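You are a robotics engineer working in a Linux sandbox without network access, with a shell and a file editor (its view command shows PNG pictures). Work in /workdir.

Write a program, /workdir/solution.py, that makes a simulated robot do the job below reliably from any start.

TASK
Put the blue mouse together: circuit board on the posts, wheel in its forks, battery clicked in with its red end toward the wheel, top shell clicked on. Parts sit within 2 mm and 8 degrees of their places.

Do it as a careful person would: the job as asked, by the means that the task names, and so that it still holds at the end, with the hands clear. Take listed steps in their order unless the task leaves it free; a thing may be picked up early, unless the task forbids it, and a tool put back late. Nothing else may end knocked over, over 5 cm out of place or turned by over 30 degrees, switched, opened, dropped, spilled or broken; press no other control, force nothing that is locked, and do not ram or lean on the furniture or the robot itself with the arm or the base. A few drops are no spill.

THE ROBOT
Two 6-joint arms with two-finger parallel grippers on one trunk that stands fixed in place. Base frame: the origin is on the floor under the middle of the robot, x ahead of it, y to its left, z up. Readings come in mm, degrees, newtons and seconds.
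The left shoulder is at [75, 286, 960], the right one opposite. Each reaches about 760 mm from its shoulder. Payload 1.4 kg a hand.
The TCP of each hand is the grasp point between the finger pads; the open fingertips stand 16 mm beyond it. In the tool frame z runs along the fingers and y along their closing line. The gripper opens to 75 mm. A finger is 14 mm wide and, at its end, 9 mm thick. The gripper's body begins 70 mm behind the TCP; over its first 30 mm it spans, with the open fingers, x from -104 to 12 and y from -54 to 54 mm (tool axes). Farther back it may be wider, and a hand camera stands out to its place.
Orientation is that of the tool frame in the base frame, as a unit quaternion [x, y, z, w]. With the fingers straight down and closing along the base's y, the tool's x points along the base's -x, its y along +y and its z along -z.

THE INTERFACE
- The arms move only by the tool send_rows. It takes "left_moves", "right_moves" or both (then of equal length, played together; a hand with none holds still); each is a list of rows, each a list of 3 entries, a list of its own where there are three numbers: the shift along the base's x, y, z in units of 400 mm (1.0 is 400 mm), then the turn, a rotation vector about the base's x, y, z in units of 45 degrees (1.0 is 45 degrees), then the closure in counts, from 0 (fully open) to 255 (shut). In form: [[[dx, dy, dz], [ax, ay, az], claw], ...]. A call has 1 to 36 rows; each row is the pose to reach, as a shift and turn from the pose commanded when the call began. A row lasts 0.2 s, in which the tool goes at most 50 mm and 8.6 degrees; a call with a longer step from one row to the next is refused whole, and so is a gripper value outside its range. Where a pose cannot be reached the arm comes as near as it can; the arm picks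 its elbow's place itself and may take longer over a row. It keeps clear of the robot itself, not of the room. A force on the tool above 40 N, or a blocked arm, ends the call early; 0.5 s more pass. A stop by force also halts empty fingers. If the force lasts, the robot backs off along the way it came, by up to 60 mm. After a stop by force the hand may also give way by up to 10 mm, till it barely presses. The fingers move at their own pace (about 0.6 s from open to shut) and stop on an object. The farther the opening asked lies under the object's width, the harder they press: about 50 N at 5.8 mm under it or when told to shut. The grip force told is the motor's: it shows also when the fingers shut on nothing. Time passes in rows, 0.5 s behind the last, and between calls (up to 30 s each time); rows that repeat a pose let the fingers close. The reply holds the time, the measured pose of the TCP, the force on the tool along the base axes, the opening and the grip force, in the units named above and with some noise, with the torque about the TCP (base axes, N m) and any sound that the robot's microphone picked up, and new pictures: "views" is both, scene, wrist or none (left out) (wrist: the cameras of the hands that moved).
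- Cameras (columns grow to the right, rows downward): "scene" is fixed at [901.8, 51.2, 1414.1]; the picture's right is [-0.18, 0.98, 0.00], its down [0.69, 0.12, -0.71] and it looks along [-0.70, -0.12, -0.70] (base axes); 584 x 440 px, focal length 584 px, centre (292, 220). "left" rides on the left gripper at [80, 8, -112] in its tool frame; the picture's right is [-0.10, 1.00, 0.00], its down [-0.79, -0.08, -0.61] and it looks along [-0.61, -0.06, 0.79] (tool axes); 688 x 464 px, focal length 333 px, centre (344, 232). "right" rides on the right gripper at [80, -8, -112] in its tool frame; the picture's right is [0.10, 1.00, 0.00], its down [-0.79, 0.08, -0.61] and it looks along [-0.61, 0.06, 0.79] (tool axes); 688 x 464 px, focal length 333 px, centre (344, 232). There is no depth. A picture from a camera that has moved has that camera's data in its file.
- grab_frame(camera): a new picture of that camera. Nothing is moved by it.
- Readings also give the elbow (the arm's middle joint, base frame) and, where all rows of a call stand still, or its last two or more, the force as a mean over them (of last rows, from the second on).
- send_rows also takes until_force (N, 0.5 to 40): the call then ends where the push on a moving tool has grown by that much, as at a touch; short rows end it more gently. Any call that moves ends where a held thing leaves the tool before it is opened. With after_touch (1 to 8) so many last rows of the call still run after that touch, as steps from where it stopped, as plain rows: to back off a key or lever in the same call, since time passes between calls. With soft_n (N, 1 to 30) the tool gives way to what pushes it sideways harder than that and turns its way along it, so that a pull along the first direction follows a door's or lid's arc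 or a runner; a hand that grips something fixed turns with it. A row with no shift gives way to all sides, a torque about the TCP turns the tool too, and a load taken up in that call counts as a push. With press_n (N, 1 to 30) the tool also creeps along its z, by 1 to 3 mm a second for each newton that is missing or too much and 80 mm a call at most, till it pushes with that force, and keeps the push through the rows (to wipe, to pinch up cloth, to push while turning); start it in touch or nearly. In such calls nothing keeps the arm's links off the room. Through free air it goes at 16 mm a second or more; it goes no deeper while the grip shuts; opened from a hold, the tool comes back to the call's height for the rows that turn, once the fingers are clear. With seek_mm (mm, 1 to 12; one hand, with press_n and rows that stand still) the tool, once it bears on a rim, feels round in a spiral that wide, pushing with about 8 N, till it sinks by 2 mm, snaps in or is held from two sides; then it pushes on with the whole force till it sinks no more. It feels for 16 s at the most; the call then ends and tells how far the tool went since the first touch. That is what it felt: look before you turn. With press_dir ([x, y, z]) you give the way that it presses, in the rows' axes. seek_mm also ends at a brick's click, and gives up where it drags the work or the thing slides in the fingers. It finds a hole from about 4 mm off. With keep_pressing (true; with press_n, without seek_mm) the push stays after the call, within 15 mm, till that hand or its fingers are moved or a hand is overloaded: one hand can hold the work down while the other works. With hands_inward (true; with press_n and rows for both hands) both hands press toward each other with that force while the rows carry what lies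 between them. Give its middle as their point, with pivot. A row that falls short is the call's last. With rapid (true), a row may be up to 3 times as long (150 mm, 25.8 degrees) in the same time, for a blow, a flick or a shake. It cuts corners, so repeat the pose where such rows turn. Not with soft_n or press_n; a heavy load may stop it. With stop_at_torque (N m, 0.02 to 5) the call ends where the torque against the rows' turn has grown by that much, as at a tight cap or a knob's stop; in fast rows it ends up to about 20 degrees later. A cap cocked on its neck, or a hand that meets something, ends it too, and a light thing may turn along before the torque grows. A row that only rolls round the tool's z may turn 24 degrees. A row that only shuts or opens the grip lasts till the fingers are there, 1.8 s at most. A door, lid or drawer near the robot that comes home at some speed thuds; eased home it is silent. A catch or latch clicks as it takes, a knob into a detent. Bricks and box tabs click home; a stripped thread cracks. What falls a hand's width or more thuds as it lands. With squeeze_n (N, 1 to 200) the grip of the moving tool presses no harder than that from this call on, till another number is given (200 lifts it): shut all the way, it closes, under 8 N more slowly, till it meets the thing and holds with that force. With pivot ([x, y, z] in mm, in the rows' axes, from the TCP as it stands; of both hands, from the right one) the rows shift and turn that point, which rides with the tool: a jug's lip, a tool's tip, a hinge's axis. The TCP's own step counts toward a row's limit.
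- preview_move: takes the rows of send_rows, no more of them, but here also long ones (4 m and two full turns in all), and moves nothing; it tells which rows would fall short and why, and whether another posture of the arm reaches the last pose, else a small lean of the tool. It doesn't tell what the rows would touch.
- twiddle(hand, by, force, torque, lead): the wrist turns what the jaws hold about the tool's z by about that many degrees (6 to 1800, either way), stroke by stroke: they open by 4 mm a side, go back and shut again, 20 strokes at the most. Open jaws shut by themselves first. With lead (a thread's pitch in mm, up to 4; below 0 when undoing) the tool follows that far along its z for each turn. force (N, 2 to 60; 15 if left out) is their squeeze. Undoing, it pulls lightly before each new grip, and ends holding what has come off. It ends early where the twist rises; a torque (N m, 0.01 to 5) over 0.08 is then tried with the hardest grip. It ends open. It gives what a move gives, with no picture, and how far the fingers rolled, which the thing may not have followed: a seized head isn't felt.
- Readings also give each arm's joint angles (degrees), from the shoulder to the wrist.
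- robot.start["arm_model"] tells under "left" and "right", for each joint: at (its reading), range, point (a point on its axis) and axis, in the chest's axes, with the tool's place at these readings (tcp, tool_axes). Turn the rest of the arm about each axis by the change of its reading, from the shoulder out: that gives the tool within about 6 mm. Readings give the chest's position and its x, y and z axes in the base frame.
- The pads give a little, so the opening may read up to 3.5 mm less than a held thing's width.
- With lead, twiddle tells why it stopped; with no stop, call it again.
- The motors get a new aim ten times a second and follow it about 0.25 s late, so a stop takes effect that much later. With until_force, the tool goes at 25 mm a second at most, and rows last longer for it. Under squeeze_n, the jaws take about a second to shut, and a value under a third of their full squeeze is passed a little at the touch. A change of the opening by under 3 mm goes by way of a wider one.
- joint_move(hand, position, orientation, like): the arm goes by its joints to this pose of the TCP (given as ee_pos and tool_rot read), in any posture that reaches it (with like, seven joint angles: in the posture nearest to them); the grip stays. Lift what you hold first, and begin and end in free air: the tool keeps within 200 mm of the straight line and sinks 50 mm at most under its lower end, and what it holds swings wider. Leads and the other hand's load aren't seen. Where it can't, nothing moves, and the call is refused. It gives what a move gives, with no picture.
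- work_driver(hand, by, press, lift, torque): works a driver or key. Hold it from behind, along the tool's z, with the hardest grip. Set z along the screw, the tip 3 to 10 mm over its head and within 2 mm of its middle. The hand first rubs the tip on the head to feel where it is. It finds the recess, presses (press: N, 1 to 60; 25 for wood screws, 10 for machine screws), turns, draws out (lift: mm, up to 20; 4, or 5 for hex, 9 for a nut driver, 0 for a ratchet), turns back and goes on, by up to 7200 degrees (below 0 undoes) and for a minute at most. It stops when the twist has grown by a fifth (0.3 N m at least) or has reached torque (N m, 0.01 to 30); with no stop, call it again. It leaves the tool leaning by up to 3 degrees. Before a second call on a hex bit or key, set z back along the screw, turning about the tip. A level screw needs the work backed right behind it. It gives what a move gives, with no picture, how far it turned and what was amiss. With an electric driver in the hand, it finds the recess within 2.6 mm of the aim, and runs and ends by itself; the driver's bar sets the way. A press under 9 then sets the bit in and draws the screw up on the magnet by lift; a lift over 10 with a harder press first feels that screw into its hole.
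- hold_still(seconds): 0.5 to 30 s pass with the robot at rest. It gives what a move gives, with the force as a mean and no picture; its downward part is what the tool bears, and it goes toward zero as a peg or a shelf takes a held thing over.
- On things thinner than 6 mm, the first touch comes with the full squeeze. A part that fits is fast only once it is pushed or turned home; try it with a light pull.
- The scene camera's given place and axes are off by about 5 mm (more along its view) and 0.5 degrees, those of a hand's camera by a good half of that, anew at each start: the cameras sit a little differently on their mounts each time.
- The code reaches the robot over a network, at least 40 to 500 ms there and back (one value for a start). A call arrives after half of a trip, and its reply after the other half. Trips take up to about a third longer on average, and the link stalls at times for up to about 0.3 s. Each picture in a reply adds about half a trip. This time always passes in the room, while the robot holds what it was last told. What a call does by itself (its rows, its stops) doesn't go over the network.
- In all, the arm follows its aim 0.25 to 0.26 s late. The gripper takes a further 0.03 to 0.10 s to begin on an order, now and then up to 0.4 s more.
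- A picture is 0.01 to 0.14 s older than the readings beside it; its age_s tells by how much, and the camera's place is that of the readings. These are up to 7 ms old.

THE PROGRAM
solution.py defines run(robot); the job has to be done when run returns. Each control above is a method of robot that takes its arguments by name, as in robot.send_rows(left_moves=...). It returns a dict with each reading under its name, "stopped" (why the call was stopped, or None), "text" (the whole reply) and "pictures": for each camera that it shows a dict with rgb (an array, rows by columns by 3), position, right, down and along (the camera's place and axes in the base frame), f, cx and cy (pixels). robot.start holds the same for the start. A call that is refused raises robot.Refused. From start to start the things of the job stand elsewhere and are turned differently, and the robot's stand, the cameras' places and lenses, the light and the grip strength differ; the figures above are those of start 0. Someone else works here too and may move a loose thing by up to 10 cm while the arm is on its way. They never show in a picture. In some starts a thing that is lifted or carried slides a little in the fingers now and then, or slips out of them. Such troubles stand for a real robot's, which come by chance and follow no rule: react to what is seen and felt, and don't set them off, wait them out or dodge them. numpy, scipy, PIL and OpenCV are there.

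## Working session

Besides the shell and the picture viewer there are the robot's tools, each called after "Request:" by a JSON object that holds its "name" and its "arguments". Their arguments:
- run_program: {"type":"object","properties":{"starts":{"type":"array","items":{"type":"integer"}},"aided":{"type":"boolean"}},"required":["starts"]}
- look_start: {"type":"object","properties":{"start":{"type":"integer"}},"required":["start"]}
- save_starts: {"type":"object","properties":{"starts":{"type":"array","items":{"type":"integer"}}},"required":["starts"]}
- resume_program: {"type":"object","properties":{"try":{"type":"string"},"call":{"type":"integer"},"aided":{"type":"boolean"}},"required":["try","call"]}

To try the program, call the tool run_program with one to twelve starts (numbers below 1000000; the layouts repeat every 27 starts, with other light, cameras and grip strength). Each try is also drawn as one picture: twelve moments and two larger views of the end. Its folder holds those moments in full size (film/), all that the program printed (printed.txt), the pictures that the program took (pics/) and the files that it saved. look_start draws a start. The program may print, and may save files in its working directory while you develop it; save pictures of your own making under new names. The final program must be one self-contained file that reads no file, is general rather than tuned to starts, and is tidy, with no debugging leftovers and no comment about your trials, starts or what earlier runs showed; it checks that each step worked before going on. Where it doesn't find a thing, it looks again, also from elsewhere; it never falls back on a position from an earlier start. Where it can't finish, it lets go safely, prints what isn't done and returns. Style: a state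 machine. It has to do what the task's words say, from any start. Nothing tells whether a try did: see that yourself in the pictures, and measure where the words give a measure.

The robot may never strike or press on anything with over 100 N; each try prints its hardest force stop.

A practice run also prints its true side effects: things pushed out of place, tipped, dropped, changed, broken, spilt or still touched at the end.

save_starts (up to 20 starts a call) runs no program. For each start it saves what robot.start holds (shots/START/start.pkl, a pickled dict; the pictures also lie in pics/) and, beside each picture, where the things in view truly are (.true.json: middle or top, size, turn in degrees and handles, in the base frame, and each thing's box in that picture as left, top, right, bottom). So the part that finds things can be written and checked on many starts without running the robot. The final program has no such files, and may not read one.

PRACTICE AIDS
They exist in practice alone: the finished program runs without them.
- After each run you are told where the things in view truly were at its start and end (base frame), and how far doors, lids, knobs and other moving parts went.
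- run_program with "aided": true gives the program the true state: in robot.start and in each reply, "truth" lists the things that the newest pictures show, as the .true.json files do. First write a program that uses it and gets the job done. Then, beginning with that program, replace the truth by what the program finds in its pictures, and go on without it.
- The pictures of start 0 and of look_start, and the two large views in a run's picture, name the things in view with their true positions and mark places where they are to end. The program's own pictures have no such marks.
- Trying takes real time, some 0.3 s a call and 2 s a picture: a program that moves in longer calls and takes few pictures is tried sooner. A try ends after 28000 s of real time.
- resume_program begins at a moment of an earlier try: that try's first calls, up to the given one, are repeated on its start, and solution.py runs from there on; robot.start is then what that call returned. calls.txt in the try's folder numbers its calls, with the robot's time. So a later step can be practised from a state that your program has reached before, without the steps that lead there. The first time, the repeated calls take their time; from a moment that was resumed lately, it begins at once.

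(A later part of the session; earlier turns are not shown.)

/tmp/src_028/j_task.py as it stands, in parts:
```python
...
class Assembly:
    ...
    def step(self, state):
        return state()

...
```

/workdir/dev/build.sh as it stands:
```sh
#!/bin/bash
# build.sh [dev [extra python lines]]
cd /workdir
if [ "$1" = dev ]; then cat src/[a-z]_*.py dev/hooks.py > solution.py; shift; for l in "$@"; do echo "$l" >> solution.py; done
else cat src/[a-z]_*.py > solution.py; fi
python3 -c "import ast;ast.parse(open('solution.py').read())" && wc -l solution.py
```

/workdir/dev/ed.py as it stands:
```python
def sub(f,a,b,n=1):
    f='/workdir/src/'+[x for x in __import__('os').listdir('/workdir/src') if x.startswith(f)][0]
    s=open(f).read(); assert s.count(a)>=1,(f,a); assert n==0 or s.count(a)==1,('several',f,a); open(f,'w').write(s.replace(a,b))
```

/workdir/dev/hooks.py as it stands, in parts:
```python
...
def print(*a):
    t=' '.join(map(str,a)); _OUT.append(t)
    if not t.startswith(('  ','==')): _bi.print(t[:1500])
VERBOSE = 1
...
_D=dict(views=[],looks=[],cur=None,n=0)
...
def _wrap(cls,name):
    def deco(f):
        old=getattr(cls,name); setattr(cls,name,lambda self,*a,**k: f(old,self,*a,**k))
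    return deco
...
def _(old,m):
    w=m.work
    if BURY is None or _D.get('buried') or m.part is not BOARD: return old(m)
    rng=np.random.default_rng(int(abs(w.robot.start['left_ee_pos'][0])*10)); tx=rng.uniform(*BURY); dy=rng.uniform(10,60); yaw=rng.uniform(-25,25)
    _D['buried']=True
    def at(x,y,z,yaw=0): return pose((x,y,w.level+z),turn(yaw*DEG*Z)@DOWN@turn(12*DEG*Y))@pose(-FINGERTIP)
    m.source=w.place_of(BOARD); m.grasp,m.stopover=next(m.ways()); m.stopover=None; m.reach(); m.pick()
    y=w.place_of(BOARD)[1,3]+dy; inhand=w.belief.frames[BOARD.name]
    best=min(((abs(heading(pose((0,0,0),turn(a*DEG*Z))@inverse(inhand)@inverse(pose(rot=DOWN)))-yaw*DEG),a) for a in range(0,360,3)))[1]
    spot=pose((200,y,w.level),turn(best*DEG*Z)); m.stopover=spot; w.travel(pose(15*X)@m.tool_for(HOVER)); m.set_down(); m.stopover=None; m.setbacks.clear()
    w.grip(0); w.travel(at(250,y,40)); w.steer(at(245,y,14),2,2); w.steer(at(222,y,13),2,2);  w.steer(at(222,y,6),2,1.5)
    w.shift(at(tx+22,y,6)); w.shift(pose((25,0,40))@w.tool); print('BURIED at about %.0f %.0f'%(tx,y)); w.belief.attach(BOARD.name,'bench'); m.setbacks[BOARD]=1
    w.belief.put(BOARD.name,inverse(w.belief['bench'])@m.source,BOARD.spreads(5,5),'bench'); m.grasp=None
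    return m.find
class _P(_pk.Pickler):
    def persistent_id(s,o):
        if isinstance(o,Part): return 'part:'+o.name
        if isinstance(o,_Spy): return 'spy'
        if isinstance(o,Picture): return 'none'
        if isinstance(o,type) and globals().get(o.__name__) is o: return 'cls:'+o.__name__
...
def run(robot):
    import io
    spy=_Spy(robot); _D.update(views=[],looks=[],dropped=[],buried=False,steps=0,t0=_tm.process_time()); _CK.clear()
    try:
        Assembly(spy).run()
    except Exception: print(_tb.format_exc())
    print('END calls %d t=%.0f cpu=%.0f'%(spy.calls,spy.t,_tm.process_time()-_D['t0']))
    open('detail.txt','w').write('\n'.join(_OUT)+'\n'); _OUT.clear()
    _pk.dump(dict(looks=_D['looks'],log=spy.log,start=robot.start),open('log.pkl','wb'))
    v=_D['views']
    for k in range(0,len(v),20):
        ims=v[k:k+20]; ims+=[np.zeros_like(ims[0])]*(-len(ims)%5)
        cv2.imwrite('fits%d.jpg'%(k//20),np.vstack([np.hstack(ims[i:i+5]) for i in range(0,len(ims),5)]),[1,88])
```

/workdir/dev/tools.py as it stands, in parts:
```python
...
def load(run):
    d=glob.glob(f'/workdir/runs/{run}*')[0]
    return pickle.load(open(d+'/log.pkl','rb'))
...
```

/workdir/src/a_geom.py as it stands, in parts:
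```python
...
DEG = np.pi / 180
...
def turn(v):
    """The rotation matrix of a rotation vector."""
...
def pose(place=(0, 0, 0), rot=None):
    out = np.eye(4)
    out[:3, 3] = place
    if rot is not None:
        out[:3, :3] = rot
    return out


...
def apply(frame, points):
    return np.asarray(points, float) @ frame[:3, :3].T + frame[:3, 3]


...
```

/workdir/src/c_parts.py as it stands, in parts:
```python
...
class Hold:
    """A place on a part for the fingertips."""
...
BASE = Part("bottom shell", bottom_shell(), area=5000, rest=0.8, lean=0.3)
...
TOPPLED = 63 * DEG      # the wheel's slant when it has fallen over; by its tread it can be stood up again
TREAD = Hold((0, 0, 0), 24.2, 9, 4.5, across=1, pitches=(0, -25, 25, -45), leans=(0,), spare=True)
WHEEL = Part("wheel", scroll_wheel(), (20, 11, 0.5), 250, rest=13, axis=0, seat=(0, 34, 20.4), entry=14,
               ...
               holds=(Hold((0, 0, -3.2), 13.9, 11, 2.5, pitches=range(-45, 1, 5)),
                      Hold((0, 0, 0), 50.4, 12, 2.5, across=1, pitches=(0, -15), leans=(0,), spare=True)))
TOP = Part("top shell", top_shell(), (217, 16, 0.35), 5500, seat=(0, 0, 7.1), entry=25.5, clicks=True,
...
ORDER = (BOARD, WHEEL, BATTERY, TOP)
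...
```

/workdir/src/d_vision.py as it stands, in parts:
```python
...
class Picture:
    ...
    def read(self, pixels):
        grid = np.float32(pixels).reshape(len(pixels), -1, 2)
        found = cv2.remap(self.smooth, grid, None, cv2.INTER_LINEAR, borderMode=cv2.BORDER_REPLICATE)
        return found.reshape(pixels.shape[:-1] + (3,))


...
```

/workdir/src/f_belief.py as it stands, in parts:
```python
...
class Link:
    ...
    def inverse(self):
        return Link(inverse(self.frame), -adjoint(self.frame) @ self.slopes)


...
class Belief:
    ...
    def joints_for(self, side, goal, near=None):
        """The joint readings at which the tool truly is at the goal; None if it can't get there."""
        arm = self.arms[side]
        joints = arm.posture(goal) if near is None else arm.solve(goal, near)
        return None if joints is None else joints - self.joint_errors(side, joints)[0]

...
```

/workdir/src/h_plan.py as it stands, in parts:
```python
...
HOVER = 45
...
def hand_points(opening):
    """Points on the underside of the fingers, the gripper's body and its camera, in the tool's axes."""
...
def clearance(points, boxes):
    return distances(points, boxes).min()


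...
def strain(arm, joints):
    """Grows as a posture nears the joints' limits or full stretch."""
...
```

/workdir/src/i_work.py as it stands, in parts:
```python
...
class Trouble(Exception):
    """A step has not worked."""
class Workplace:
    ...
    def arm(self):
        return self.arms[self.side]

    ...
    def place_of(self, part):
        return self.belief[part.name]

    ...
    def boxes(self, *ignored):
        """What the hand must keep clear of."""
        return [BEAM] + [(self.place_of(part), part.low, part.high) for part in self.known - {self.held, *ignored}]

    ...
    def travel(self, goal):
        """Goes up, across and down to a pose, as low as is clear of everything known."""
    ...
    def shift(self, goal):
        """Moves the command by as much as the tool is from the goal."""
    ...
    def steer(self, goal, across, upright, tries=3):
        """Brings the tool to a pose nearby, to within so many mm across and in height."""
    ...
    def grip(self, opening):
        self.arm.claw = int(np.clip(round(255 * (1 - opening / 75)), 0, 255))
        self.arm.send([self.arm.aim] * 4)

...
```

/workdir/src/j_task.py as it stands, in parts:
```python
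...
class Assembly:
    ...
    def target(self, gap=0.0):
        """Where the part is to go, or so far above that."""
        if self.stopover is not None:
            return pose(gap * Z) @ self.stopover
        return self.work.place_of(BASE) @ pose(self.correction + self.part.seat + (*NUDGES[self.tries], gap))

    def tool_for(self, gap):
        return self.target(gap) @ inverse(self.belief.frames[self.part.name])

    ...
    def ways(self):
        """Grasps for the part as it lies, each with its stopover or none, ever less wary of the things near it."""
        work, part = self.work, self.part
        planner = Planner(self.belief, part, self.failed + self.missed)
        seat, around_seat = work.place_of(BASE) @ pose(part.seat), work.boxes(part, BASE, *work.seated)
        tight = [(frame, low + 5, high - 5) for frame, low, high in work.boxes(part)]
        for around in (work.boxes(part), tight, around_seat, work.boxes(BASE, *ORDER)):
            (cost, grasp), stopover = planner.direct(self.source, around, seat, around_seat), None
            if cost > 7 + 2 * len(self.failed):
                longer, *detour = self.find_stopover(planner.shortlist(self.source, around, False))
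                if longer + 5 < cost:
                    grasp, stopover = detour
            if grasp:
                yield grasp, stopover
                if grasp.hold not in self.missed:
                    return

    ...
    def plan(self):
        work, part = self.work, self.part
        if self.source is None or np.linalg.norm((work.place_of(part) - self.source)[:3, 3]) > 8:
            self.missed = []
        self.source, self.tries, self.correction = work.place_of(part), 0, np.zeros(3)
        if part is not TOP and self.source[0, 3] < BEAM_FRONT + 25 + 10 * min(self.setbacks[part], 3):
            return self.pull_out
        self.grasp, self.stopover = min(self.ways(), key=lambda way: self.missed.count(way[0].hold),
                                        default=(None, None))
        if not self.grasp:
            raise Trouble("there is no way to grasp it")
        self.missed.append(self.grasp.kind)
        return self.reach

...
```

```bash
cd /workdir; sed -n '/def scroll_wheel/,/^$/p' src/c_parts.py; cat runs/051_start411/pics/109_right.json | cut -c1-400; python3 - <<'E'
import json,numpy as np,glob,os
np.set_printoptions(precision=2,suppress=True,linewidth=150)
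M={'left':([80,8,-112],[-0.10,1.00,0.00],[-0.79,-0.08,-0.61],[-0.61,-0.06,0.79]),'right':([80,-8,-112],[0.10,1.00,0.00],[-0.79,0.08,-0.61],[-0.61,0.06,0.79])}
def P(p,r,d,a):
    T=np.eye(4); T[:3,:3]=np.c_[r,d,a]; T[:3,3]=p; return T
for n in '091_left 109_right 125_right 145_left 162_right 178_left 193_right 209_left 224_left 238_right 251_right'.split():
    j=json.load(open(f'runs/051_start411/pics/{n}.json')); 
    T=P(j['position'],j['right'],j['down'],j['along'])@np.linalg.inv(P(*M[n[4:]]))
    print(n,'tip',(T@[-1.6,0,16,1])[:3].round(0),'x',T[:3,0],'y',T[:3,1],'z',T[:3,2])
E
sed -n '88,118p' runs/051_start411/calls.txt | tr '\n' ';'
```

```text
def scroll_wheel():
    model = Model()
    model.lathe((0, 0, 0), X, [(11.85, -3.4), (11.85, 3.4)], ORANGE, 28)
    for side in (-1, 1):
        model.lathe((0, 0, 0), X, [(8.7, side * 3.42), (7.2, side * 4.1)], PALE)
        model.lathe((0, 0, 0), X, [(1.4, side * 4.1), (1.4, side * 8.7)], STEEL, 10)
    return model.finish(clarity=0.85, likeness=0.96, size_doubt=0.015, exact=np.abs(model.points[:, 0]) < 8)

{"position": [475.3, -77.5, 875.2], "right": [-0.7286, -0.5939, -0.3412], "down": [-0.6156, 0.3494, 0.7064], "along": [-0.3004, 0.7247, -0.6202], "f": 333.0, "cx": 344.0, "cy": 232.0, "age_s": 0.037}
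091_left tip [423.  43. 791.] x [-0.66 -0.72 -0.18] y [-0.72  0.68 -0.08] z [ 0.18  0.08 -0.98]
109_right tip [438.  27. 772.] x [ 0.59 -0.77 -0.21] y [-0.79 -0.52 -0.32] z [ 0.14  0.36 -0.92]
125_right tip [439.  25. 770.] x [ 0.83 -0.5   0.22] y [-0.46 -0.86 -0.22] z [ 0.3   0.08 -0.95]
145_left tip [443.  10. 800.] x [ 0.68  0.71 -0.16] y [ 0.7  -0.56  0.43] z [ 0.22 -0.41 -0.89]
162_right tip [452.  22. 781.] x [-0.88 -0.34 -0.32] y [-0.37  0.92  0.02] z [ 0.3   0.14 -0.95]
178_left tip [446.   8. 793.] x [ 0.54  0.83 -0.09] y [ 0.82 -0.5   0.26] z [ 0.17 -0.21 -0.96]
193_right tip [458.  26. 781.] x [-0.96  0.06 -0.26] y [0.01 0.97 0.21] z [ 0.27  0.21 -0.94]
209_left tip [453.  10. 785.] x [-0.89 -0.44 -0.06] y [-0.43  0.89 -0.07] z [ 0.08 -0.04 -1.  ]
224_left tip [444.   7. 784.] x [ 0.26  0.94 -0.22] y [ 0.9  -0.16  0.39] z [ 0.33 -0.3  -0.9 ]
238_right tip [460.  24. 779.] x [-0.82  0.55 -0.13] y [0.48 0.8  0.34] z [ 0.29  0.22 -0.93]
251_right tip [451.  23. 783.] x [-0.43 -0.86 -0.27] y [-0.85  0.48 -0.17] z [ 0.28  0.16 -0.95]
88 156.9 s send_rows;89 158.3 s send_rows;90 160.4 s send_rows;91 163.6 s send_rows;92 163.7 s grab_frame;93 172.6 s send_rows;94 176.2 s send_rows;95 176.4 s grab_frame;96 179.3 s send_rows;97 180.7 s send_rows;98 180.9 s grab_frame;99 182.7 s send_rows;100 182.9 s grab_frame;101 184.6 s send_rows;102 186.1 s send_rows;103 187.5 s send_rows;104 189.6 s send_rows;105 194.7 s send_rows;106 196.5 s send_rows;107 196.7 s grab_frame;108 209.9 s send_rows;109 211.6 s send_rows;110 217.0 s send_rows;111 217.2 s grab_frame;112 219.7 s send_rows;113 221.2 s send_rows;114 222.6 s send_rows;115 222.8 s grab_frame;116 224.7 s send_rows;117 224.9 s grab_frame;118 227.2 s send_rows;
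```

```bash
cd /workdir; python3 - <<'E'
s=open('dev/hooks.py').read()
new='''MULTI=None
@_wrap(Assembly,'carry')
def _(old,m):
    w=m.work
    if not MULTI or m.part.name!=MULTI[0] or m.stopover is not None: return old(m)
    k=_D.setdefault('multi',0)
    if k==0: _D['from']=m.source
    elif _D.get('pending'): print('RECOVERED %d after %d setbacks, %.0f s'%(k,m.setbacks[m.part]-1,w.robot.t-_D['t_drop'])); _D['pending']=False
    if k>=MULTI[1]: return old(m)
    _D['multi']=k+1; _D['pending']=True
    rng=np.random.default_rng(int(abs(w.robot.start['left_ee_pos'][0])*10)+k*7919); f=rng.uniform(0.1,1)
    goal=m.tool_for(HOVER); w.travel(goal); step=(_D['from'][:3,3]-m.target(0)[:3,3])*(1-f); step[2]=-rng.uniform(0,12)
    w.shift(pose(step+np.r_[rng.normal(0,6,2),0])@w.tool)
    w.grip(w.arm.opening+rng.uniform(4,8)); w.grip(0)
    print('DROPPED %d f=%.2f'%(k+1,f)); m.setbacks.clear(); m.failed=[]; _D['t_drop']=w.robot.t
    raise Trouble('dropped on purpose')
@_wrap(Assembly,'choose')
def _(old,m):
    if MULTI and any(p.name==MULTI[0] for p in m.work.seated): print('SEATED'); return None
    return old(m)
class _P('''
s=s.replace('class _P(',new,1)
s=s.replace("dropped=[],buried=False,","dropped=[],multi=0,pending=False,buried=False,")
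# keep the tool's reply short: only the tallies are printed
s=s.replace("if not t.startswith(('  ','==')): _bi.print(t[:1500])","if not t.startswith(('  ','==')) and not (MULTI and t.startswith(('Setback','DROPPED'))): _bi.print(t[:1500])")
open('dev/hooks.py','w').write(s)
E
dev/build.sh dev "MULTI=('wheel',5)"
```

```text
2134 solution.py
```

Request:
{"name": "run_program", "arguments": {"starts": [411,412,413,407,410,406]}}

```text
start 411: the program ran to its end; ended at 461 s after 261 calls; force stops 0; side effects: none; picture: runs/052_start411/film.png
truly, at the start (base frame, mm): mouse circuit board middle [294.0, -12.0, 775.0], turned 117.0 degrees; orange scroll wheel middle [421.0, 53.0, 777.0], turned -45.0 degrees; mouse battery middle [496.0, -72.0, 771.0], turned -45.0 degrees; blue top shell middle [541.0, -116.0, 778.0], turned -45.0 degrees; yellow screwdriver middle [342.0, 269.0, 766.0], turned 129.0 degrees; mouse bottom shell middle [445.0, -21.0, 772.0], turned -45.0 degrees; smartphone middle [422.0, 289.0, 764.0], turned -55.0 degrees; shallow service tray middle [449.0, -25.0, 770.0], turned -45.0 degrees; 6 mm case screw middle [509.0, 164.0, 767.0], turned 2.0 degrees; 8 mm case screw middle [517.0, 144.0, 772.0], turned 153.0 degrees; 8 mm case screw middle [515.0, 134.0, 768.0], turned 166.0 degrees; 8 mm case screw middle [517.0, 123.0, 767.0], turned -108.0 degrees; 8 mm case screw middle [513.0, 118.0, 767.0], turned 60.0 degrees; 6 mm case screw middle [516.0, 182.0, 767.0], turned -83.0 degrees; 8 mm case screw middle [526.0, 140.0, 773.0], turned -108.0 degrees; 6 mm case screw middle [520.0, 168.0, 767.0], turned 91.0 degrees
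truly, at the end (base frame, mm): mouse circuit board middle [472.0, -7.0, 779.0], turned -51.0 degrees; orange scroll wheel middle [476.0, -3.0, 785.0], turned -51.0 degrees; mouse battery middle [496.0, -72.0, 771.0], turned -45.0 degrees; blue top shell middle [541.0, -116.0, 778.0], turned -45.0 degrees; mouse bottom shell middle [450.0, -25.0, 772.0], turned -48.0 degrees; shallow service tray middle [449.0, -24.0, 770.0], turned -45.0 degrees; 8 mm case screw middle [513.0, 118.0, 767.0], turned 60.0 degrees; 8 mm case screw middle [517.0, 123.0, 767.0], turned -108.0 degrees; 8 mm case screw middle [515.0, 134.0, 768.0], turned 166.0 degrees; 8 mm case screw middle [517.0, 144.0, 772.0], turned 153.0 degrees; 8 mm case screw middle [529.0, 144.0, 772.0], turned -133.0 degrees; bench drawer middle [428.0, 53.0, 661.0], slid to 0.0 (shut 0.0, open 300.0); 5 mm case screw middle [560.0, 129.0, 767.0], turned -62.0 degrees; screw tub middle [535.0, 156.0, 787.0], turned -45.0 degrees; 6 mm case screw middle [509.0, 164.0, 767.0], turned 2.0 degrees; 8 mm case screw middle [542.0, 156.0, 770.0], turned 142.0 degrees
truly, parts that move: bench drawer slides from 0 (shut) to 300 (open) mm: 0 at the start, 0 to 0 on the way, 0 at the end
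RECOVERED 1 after 1 setbacks, 94 s
RECOVERED 2 after 0 setbacks, 28 s
RECOVERED 3 after 0 setbacks, 31 s
RECOVERED 4 after 1 setbacks, 57 s
RECOVERED 5 after 0 setbacks, 25 s
SEATED
Not done: battery, top shell.
END calls 261 t=460 cpu=53

start 412: the program ran to its end; ended at 501 s after 295 calls; force stops 0; side effects: none; picture: runs/052_start412/film.png
truly, at the start (base frame, mm): mouse circuit board middle [449.0, 336.0, 779.0], turned 55.0 degrees; orange scroll wheel middle [310.0, 285.0, 777.0], turned 0.0 degrees; mouse battery middle [452.0, 250.0, 771.0], turned 0.0 degrees; blue top shell middle [515.0, 250.0, 778.0], turned 0.0 degrees; 8 mm case screw middle [284.0, 406.0, 769.0], turned -90.0 degrees; 6 mm case screw middle [308.0, 399.0, 767.0], turned -100.0 degrees; 6 mm case screw middle [283.0, 419.0, 767.0], turned -152.0 degrees; 6 mm case screw middle [298.0, 413.0, 767.0], turned -78.0 degrees; 6 mm case screw middle [305.0, 411.0, 767.0], turned 174.0 degrees; 8 mm case screw middle [314.0, 417.0, 772.0], turned -162.0 degrees; 6 mm case screw middle [292.0, 421.0, 768.0], turned 93.0 degrees; yellow screwdriver middle [102.0, 382.0, 766.0], turned 174.0 degrees; 6 mm case screw middle [280.0, 429.0, 767.0], turned 96.0 degrees; 8 mm case screw middle [320.0, 409.0, 768.0], turned -149.0 degrees; 8 mm case screw middle [323.0, 421.0, 773.0], turned -63.0 degrees; 6 mm case screw middle [314.0, 411.0, 768.0], turned -53.0 degrees
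truly, at the end (base frame, mm): mouse circuit board middle [381.0, 278.0, 779.0], turned -1.0 degrees; orange scroll wheel middle [381.0, 284.0, 785.0], turned 0.0 degrees; mouse battery middle [452.0, 250.0, 771.0], turned 0.0 degrees; blue top shell middle [515.0, 250.0, 778.0], turned 0.0 degrees; mouse bottom shell middle [380.0, 250.0, 772.0], turned 0.0 degrees; shallow service tray middle [385.0, 250.0, 770.0], turned 0.0 degrees; 8 mm case screw middle [324.0, 436.0, 773.0], turned -160.0 degrees; screw tub middle [318.0, 438.0, 787.0], turned 0.0 degrees; 8 mm case screw middle [323.0, 443.0, 770.0], turned -173.0 degrees; 5 mm case screw middle [344.0, 450.0, 767.0], turned -54.0 degrees; 5 mm case screw middle [332.0, 447.0, 767.0], turned -40.0 degrees; 8 mm case screw middle [313.0, 446.0, 769.0], turned -25.0 degrees; 8 mm case screw middle [329.0, 456.0, 770.0], turned -5.0 degrees; 5 mm case screw middle [334.0, 455.0, 767.0], turned 93.0 degrees; 8 mm case screw middle [323.0, 454.0, 770.0], turned -43.0 degrees; 5 mm case screw middle [345.0, 461.0, 767.0], turned -31.0 degrees
truly, parts that move: bench drawer slides from 0 (shut) to 300 (open) mm: 0 at the start, 0 to 0 on the way, 0 at the end
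RECOVERED 1 after 0 setbacks, 27 s
RECOVERED 2 after 0 setbacks, 26 s
RECOVERED 3 after 2 setbacks, 121 s
RECOVERED 4 after 2 setbacks, 142 s
RECOVERED 5 after 0 setbacks, 25 s
SEATED
Not done: battery, top shell.
END calls 295 t=500 cpu=57

start 413: the program ran to its end; ended at 953 s after 509 calls; force stops 0; side effects: none; picture: runs/052_start413/film.png
truly, at the start (base frame, mm): mouse circuit board middle [362.0, -86.0, 769.0], turned -36.0 degrees; orange scroll wheel middle [386.0, 89.0, 777.0], turned -45.0 degrees; mouse battery middle [461.0, -36.0, 771.0], turned -45.0 degrees; blue top shell middle [506.0, -81.0, 778.0], turned -45.0 degrees; mouse bottom shell middle [410.0, 14.0, 772.0], turned -45.0 degrees; shallow service tray middle [414.0, 11.0, 770.0], turned -45.0 degrees; yellow screwdriver middle [307.0, 304.0, 766.0], turned 129.0 degrees; 8 mm case screw middle [482.0, 180.0, 772.0], turned 153.0 degrees; 6 mm case screw middle [469.0, 198.0, 768.0], turned 48.0 degrees; 8 mm case screw middle [491.0, 176.0, 773.0], turned -108.0 degrees; screw tub middle [499.0, 191.0, 787.0], turned -45.0 degrees; 6 mm case screw middle [487.0, 192.0, 767.0], turned 164.0 degrees; 6 mm case screw middle [485.0, 204.0, 767.0], turned 91.0 degrees; 8 mm case screw middle [491.0, 187.0, 770.0], turned 55.0 degrees; 8 mm case screw middle [502.0, 186.0, 773.0], turned 155.0 degrees; 6 mm case screw middle [491.0, 204.0, 768.0], turned -177.0 degrees
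truly, at the end (base frame, mm): mouse circuit board middle [430.0, 36.0, 779.0], turned -45.0 degrees; orange scroll wheel middle [434.0, 40.0, 785.0], turned 135.0 degrees; mouse battery middle [461.0, -35.0, 771.0], turned -45.0 degrees; blue top shell middle [506.0, -79.0, 778.0], turned -45.0 degrees; mouse bottom shell middle [411.0, 16.0, 772.0], turned -46.0 degrees; shallow service tray middle [414.0, 13.0, 770.0], turned -45.0 degrees; screw tub middle [499.0, 191.0, 787.0], turned -45.0 degrees; 5 mm case screw middle [526.0, 181.0, 767.0], turned -99.0 degrees; 8 mm case screw middle [501.0, 200.0, 769.0], turned -70.0 degrees; 8 mm case screw middle [520.0, 196.0, 770.0], turned -50.0 degrees; 5 mm case screw middle [522.0, 192.0, 767.0], turned 48.0 degrees; 8 mm case screw middle [514.0, 199.0, 770.0], turned -88.0 degrees; 5 mm case screw middle [534.0, 189.0, 767.0], turned -76.0 degrees; bench drawer middle [393.0, 89.0, 661.0], slid to 0.0 (shut 0.0, open 300.0); 5 mm case screw middle [530.0, 195.0, 767.0], turned -89.0 degrees; 6 mm case screw middle [508.0, 207.0, 772.0], turned 114.0 degrees
truly, parts that move: bench drawer slides from 0 (shut) to 300 (open) mm: 0 at the start, 0 to 0 on the way, 0 at the end
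RECOVERED 1 after 4 setbacks, 238 s
RECOVERED 2 after 2 setbacks, 114 s
RECOVERED 3 after 5 setbacks, 247 s
RECOVERED 4 after 0 setbacks, 25 s
RECOVERED 5 after 2 setbacks, 148 s
SEATED
Not done: battery, top shell.
END calls 509 t=953 cpu=86

start 407: the program ran to its end; ended at 561 s after 326 calls; force stops 0; side effects: none; picture: runs/052_start407/film.png
truly, at the start (base frame, mm): mouse circuit board middle [482.0, 229.0, 775.0], turned 62.0 degrees; orange scroll wheel middle [421.0, 195.0, 777.0], turned -45.0 degrees; mouse battery middle [496.0, 70.0, 771.0], turned -45.0 degrees; blue top shell middle [541.0, 25.0, 778.0], turned -45.0 degrees; yellow screwdriver middle [342.0, 410.0, 766.0], turned 129.0 degrees; mouse bottom shell middle [445.0, 120.0, 772.0], turned -45.0 degrees; shallow service tray middle [449.0, 117.0, 770.0], turned -45.0 degrees; screw tub middle [535.0, 297.0, 787.0], turned -45.0 degrees; 8 mm case screw middle [537.0, 292.0, 773.0], turned 155.0 degrees; smartphone middle [422.0, 431.0, 764.0], turned -55.0 degrees; bench drawer middle [428.0, 195.0, 661.0], slid to 0.0 (shut 0.0, open 300.0); green screwdriver middle [333.0, 563.0, 771.0], turned 43.0 degrees; memory stick middle [574.0, 450.0, 823.0], turned -130.0 degrees; memory stick middle [604.0, 423.0, 827.0], turned 51.0 degrees; eraser middle [424.0, 520.0, 764.0], turned -43.0 degrees; memory stick middle [586.0, 452.0, 820.0], turned 51.0 degrees
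truly, at the end (base frame, mm): mouse circuit board middle [468.0, 135.0, 779.0], turned -46.0 degrees; orange scroll wheel middle [472.0, 139.0, 785.0], turned 134.0 degrees; mouse battery middle [498.0, 67.0, 771.0], turned -45.0 degrees; blue top shell middle [542.0, 23.0, 778.0], turned -45.0 degrees; mouse bottom shell middle [448.0, 116.0, 772.0], turned -46.0 degrees; shallow service tray middle [450.0, 114.0, 770.0], turned -45.0 degrees; screw tub middle [535.0, 297.0, 787.0], turned -45.0 degrees; 5 mm case screw middle [562.0, 287.0, 767.0], turned -99.0 degrees; 8 mm case screw middle [555.0, 302.0, 770.0], turned -50.0 degrees; bench drawer middle [428.0, 195.0, 661.0], slid to 0.0 (shut 0.0, open 300.0); 5 mm case screw middle [558.0, 297.0, 767.0], turned 48.0 degrees; 8 mm case screw middle [550.0, 305.0, 770.0], turned -88.0 degrees; 5 mm case screw middle [570.0, 294.0, 767.0], turned -76.0 degrees; 5 mm case screw middle [565.0, 301.0, 767.0], turned -89.0 degrees; 5 mm case screw middle [579.0, 292.0, 767.0], turned 152.0 degrees; 6 mm case screw middle [544.0, 312.0, 772.0], turned 114.0 degrees
truly, parts that move: bench drawer slides from 0 (shut) to 300 (open) mm: 0 at the start, 0 to 0 on the way, 0 at the end
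RECOVERED 1 after 0 setbacks, 24 s
RECOVERED 2 after 2 setbacks, 127 s
RECOVERED 3 after 0 setbacks, 24 s
RECOVERED 4 after 0 setbacks, 25 s
RECOVERED 5 after 2 setbacks, 123 s
SEATED
Not done: battery, top shell.
END calls 326 t=561 cpu=74

start 410: the program ran to its end; ended at 472 s after 278 calls; force stops 0; side effects: none; picture: runs/052_start410/film.png
truly, at the start (base frame, mm): mouse circuit board middle [235.0, 188.0, 769.0], turned 88.0 degrees; orange scroll wheel middle [315.0, 89.0, 777.0], turned -45.0 degrees; mouse battery middle [390.0, -36.0, 771.0], turned -45.0 degrees; blue top shell middle [435.0, -81.0, 778.0], turned -45.0 degrees; 6 mm case screw middle [391.0, 202.0, 767.0], turned 163.0 degrees; 6 mm case screw middle [397.0, 187.0, 767.0], turned -123.0 degrees; 8 mm case screw middle [411.0, 179.0, 772.0], turned 153.0 degrees; 6 mm case screw middle [400.0, 181.0, 767.0], turned 129.0 degrees; 6 mm case screw middle [398.0, 197.0, 768.0], turned 48.0 degrees; 8 mm case screw middle [420.0, 175.0, 773.0], turned -108.0 degrees; 6 mm case screw middle [395.0, 212.0, 767.0], turned 51.0 degrees; 8 mm case screw middle [409.0, 169.0, 768.0], turned 166.0 degrees; 6 mm case screw middle [407.0, 175.0, 768.0], turned -98.0 degrees; screw tub middle [429.0, 191.0, 787.0], turned -45.0 degrees; 6 mm case screw middle [410.0, 185.0, 767.0], turned -33.0 degrees; yellow screwdriver middle [236.0, 304.0, 766.0], turned 129.0 degrees
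truly, at the end (base frame, mm): mouse circuit board middle [360.0, 31.0, 779.0], turned -45.0 degrees; orange scroll wheel middle [363.0, 35.0, 785.0], turned -45.0 degrees; mouse battery middle [392.0, -39.0, 771.0], turned -45.0 degrees; blue top shell middle [436.0, -83.0, 778.0], turned -45.0 degrees; mouse bottom shell middle [340.0, 11.0, 772.0], turned -45.0 degrees; shallow service tray middle [344.0, 9.0, 770.0], turned -45.0 degrees; screw tub middle [429.0, 191.0, 787.0], turned -45.0 degrees; bench drawer middle [322.0, 89.0, 661.0], slid to 0.0 (shut 0.0, open 300.0); yellow screwdriver middle [236.0, 304.0, 766.0], turned 129.0 degrees; smartphone middle [316.0, 325.0, 764.0], turned -55.0 degrees; memory stick middle [524.0, 298.0, 823.0], turned -130.0 degrees; memory stick middle [498.0, 317.0, 827.0], turned 51.0 degrees; memory stick middle [535.0, 305.0, 819.0], turned 46.0 degrees; wireless mouse middle [643.0, 202.0, 825.0], turned -115.0 degrees; memory stick middle [468.0, 344.0, 823.0], turned -130.0 degrees; memory stick middle [480.0, 346.0, 820.0], turned 51.0 degrees
truly, parts that move: bench drawer slides from 0 (shut) to 300 (open) mm: 0 at the start, 0 to 0 on the way, 0 at the end
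RECOVERED 1 after 2 setbacks, 138 s
RECOVERED 2 after 1 setbacks, 70 s
RECOVERED 3 after 0 setbacks, 25 s
RECOVERED 4 after 0 setbacks, 31 s
RECOVERED 5 after 0 setbacks, 29 s
SEATED
Not done: battery, top shell.
END calls 278 t=472 cpu=49

start 406: the program ran to its end; ended at 856 s after 421 calls; force stops 0; side effects: none; picture: runs/052_start406/film.png
truly, at the start (base frame, mm): mouse circuit board middle [459.0, 96.0, 777.0], turned -155.0 degrees; orange scroll wheel middle [456.0, 18.0, 777.0], turned -45.0 degrees; mouse battery middle [531.0, -107.0, 771.0], turned -45.0 degrees; blue top shell middle [576.0, -152.0, 778.0], turned -45.0 degrees; yellow screwdriver middle [377.0, 234.0, 766.0], turned 129.0 degrees; smartphone middle [457.0, 254.0, 764.0], turned -55.0 degrees; green screwdriver middle [368.0, 386.0, 771.0], turned 43.0 degrees; mouse bottom shell middle [481.0, -57.0, 772.0], turned -45.0 degrees; shallow service tray middle [484.0, -60.0, 770.0], turned -45.0 degrees; screw tub middle [570.0, 120.0, 787.0], turned -45.0 degrees; eraser middle [460.0, 344.0, 764.0], turned -43.0 degrees; 8 mm case screw middle [573.0, 115.0, 773.0], turned 155.0 degrees; wired mouse middle [532.0, 346.0, 779.0], turned -57.0 degrees; memory stick middle [609.0, 274.0, 823.0], turned -130.0 degrees; bench drawer middle [463.0, 18.0, 661.0], slid to 0.0 (shut 0.0, open 300.0); memory stick middle [621.0, 276.0, 820.0], turned 51.0 degrees
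truly, at the end (base frame, mm): mouse circuit board middle [498.0, -33.0, 779.0], turned -42.0 degrees; orange scroll wheel middle [502.0, -29.0, 785.0], turned 139.0 degrees; mouse battery middle [534.0, -110.0, 771.0], turned -45.0 degrees; blue top shell middle [577.0, -152.0, 778.0], turned -45.0 degrees; mouse bottom shell middle [479.0, -54.0, 772.0], turned -44.0 degrees; shallow service tray middle [485.0, -61.0, 770.0], turned -45.0 degrees; 8 mm case screw middle [570.0, 104.0, 772.0], turned -104.0 degrees; 8 mm case screw middle [531.0, 120.0, 769.0], turned -133.0 degrees; 8 mm case screw middle [581.0, 114.0, 772.0], turned 151.0 degrees; screw tub middle [578.0, 119.0, 787.0], turned -44.0 degrees; bench drawer middle [463.0, 18.0, 661.0], slid to 0.0 (shut 0.0, open 300.0); green screwdriver middle [368.0, 386.0, 771.0], turned 43.0 degrees; keyboard receiver middle [286.0, 477.0, 789.0], turned 138.0 degrees; monitor plug middle [349.0, 465.0, 767.0], turned 34.0 degrees; yellow screwdriver middle [377.0, 234.0, 766.0], turned 129.0 degrees; cooler fan middle [224.0, 589.0, 822.0], turned to -0.0 degrees (shut 0.0, open 360.0)
truly, parts that move: bench drawer slides from 0 (shut) to 300 (open) mm: 0 at the start, 0 to 0 on the way, 0 at the end; cooler fan turns from 0 (shut) to 360 (open) degrees: -0 at the start, -0 to -0 on the way, -0 at the end
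RECOVERED 1 after 0 setbacks, 33 s
RECOVERED 2 after 2 setbacks, 157 s
RECOVERED 3 after 0 setbacks, 39 s
RECOVERED 4 after 0 setbacks, 26 s
RECOVERED 5 after 3 setbacks, 230 s
SEATED
Not done: battery, top shell.
END calls 421 t=855 cpu=89
```

```bash
cd /workdir; cat runs/052*/detail.txt | grep '^Setback' | sort | uniq -c | sort -rn; for d in runs/052*; do echo $d; grep -E "^Setback with the wheel: (some|the fing|it is not|the wheel|there)" -B14 $d/detail.txt | grep -E '^(Setback|== reach|    shift|      wheel|    grip|    exert)' | sed 's/  */ /g; s/\[ /[/g' | cut -c1-135 | tail -n 40 | grep -E 'Setback' -B4; done
```

```text
     30 Setback with the wheel: dropped on purpose.
      2 Setback with the wheel: something is in the fingers' way.
      2 Setback with the circuit board: it is not seen where it lay.
      1 Setback with the wheel: the fingers have not closed on it.
      1 Setback with the circuit board: something is in the fingers' way.
      1 Setback with the circuit board: it has stopped 6 mm above its seat.
      1 Setback with the circuit board: it has stopped 5 mm above its seat.
runs/052_start406
runs/052_start407
runs/052_start410
runs/052_start411
 shift #194 asked [-0.3 -1. -17.8] went [-0. -1.1 -16.4] twist 0.1 lead [-0.6 2.1 -3. ] F [-0.2 0.3 0.6] op 24.0
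 shift #195 asked [-0.3 -0. -3. ] went [-0.2 0. -2.8] twist 0.0 lead [-0.8 2.1 -3.2] F [0.7 -0.1 0.5] op 24.0
 wheel ok *0.63 s1.5 d1.1 n103 [-36.9 -11.7 -9.2 0.1 0.4 2.1] 0.1s
 grip #197 0.0 -> 0.1 42.8 F [-0.8 0.5 1.9]
Setback with the wheel: the fingers have not closed on it.
runs/052_start412
runs/052_start413
 wheel ok *0.61 s0.4 d0.9 n92 [-72.5 -12.4 -8.8 -27.9 -28.6 -86.6] 0.1s
 shift #198 asked [-0. 0.4 -19.6] went [-0.1 1.3 -15.8] twist 0.3 lead [-0.9 0.6 -8.8] F [-0.4 0.6 3.8] op 23.5
 wheel ok *0.71 s1.0 d1.7 n102 [-72.5 -12.4 -8.9 -27.8 -28.4 -86.4] 0.0s
 exert #200 0 went [-0.7 0.2 0.5] lead [0.7 -0.3 -0.5] F [-0.2 0.4 -0.5] op 23.6 
Setback with the wheel: something is in the fingers' way.
--
 wheel ok *0.84 s0.7 d0.8 n136 [-89.3 -45.1 -12.8 -50.1 52.4 77.9] 0.1s
 shift #311 asked [0.9 0.2 -18.1] went [0.3 0.4 -14.3] twist 0.3 lead [0.1 0.4 -6.3] F [-1.7 0.8 3.5] op 33.3
 wheel ok *0.82 s1.2 d1.0 n146 [-89.3 -45.1 -12.9 -50. 52.3 78. ] 0.1s
 exert #313 0 went [-0. 0.2 1.1] lead [0. -0.2 -1.1] F [-0.7 0.4 0.3] op 33.2 
Setback with the wheel: something is in the fingers' way.
```

```bash
cd /workdir/dev; cat > /tmp/x.py <<'E'
from ed import sub
sub('c','TREAD = Hold((0, 0, 0), 24.2, 9, 4.5,','TREAD = Hold((0, 0, 0), 24.2, 9, 7.5,')
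sub('c','Hold((0, 0, 0), 50.4, 12, 2.5,','Hold((0, 0, 0), 50.4, 12, 5,')
sub('j','''        """Grasps for the part as it lies, each with its stopover or none, ever less wary of the things near it."""
''','''        """Grasps for the part as it lies, ever less wary of the things near it: each with its risk and stopover."""
''')
sub('j','''        for around in (work.boxes(part), tight, around_seat, work.boxes(BASE, *ORDER)):
''','''        for risk, around in ((0, work.boxes(part)), (0, tight), (2, around_seat), (2, work.boxes(BASE, *ORDER))):
''')
sub('j','''                yield grasp, stopover
''','''                yield risk + self.missed.count(grasp.hold), grasp, stopover
''')
sub('j','''        self.grasp, self.stopover = min(self.ways(), key=lambda way: self.missed.count(way[0].hold),
                                        default=(None, None))
''','''        _, self.grasp, self.stopover = min(self.ways(), key=lambda way: way[0], default=(0, None, None))
''')
s=open('hooks.py').read()
s=s.replace("m.grasp,m.stopover=next(m.ways())","_,m.grasp,m.stopover=next(m.ways())")
s=s.replace('''    w.shift(pose(step+np.r_[rng.normal(0,6,2),0])@w.tool)
''','''    if len(MULTI)>2:
        for _ in range(200):
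            at=pose((-rng.uniform(*MULTI[2]),rng.uniform(*MULTI[3]),22),turn(rng.uniform(-50,50)*DEG*Z)@turn(rng.choice((-1,1))*rng.uniform(22,30)*DEG*Y))
            goal=w.place_of(BASE)@at@inverse(w.belief.frames[m.part.name])
            if strain(w.arm,w.belief.joints_for(w.side,goal))<3 and clearance(apply(goal,hand_points(20)),w.boxes())>4: break
        w.travel(pose(25*Z)@goal); w.steer(goal,2,2)
    else: w.shift(pose(step+np.r_[rng.normal(0,6,2),0])@w.tool)
''')
open('hooks.py','w').write(s)
E
PYTHONPATH=. python3 /tmp/x.py; cd ..; dev/build.sh dev "MULTI=('wheel',5,(42,50),(15,40))"
```

```text
2139 solution.py
```

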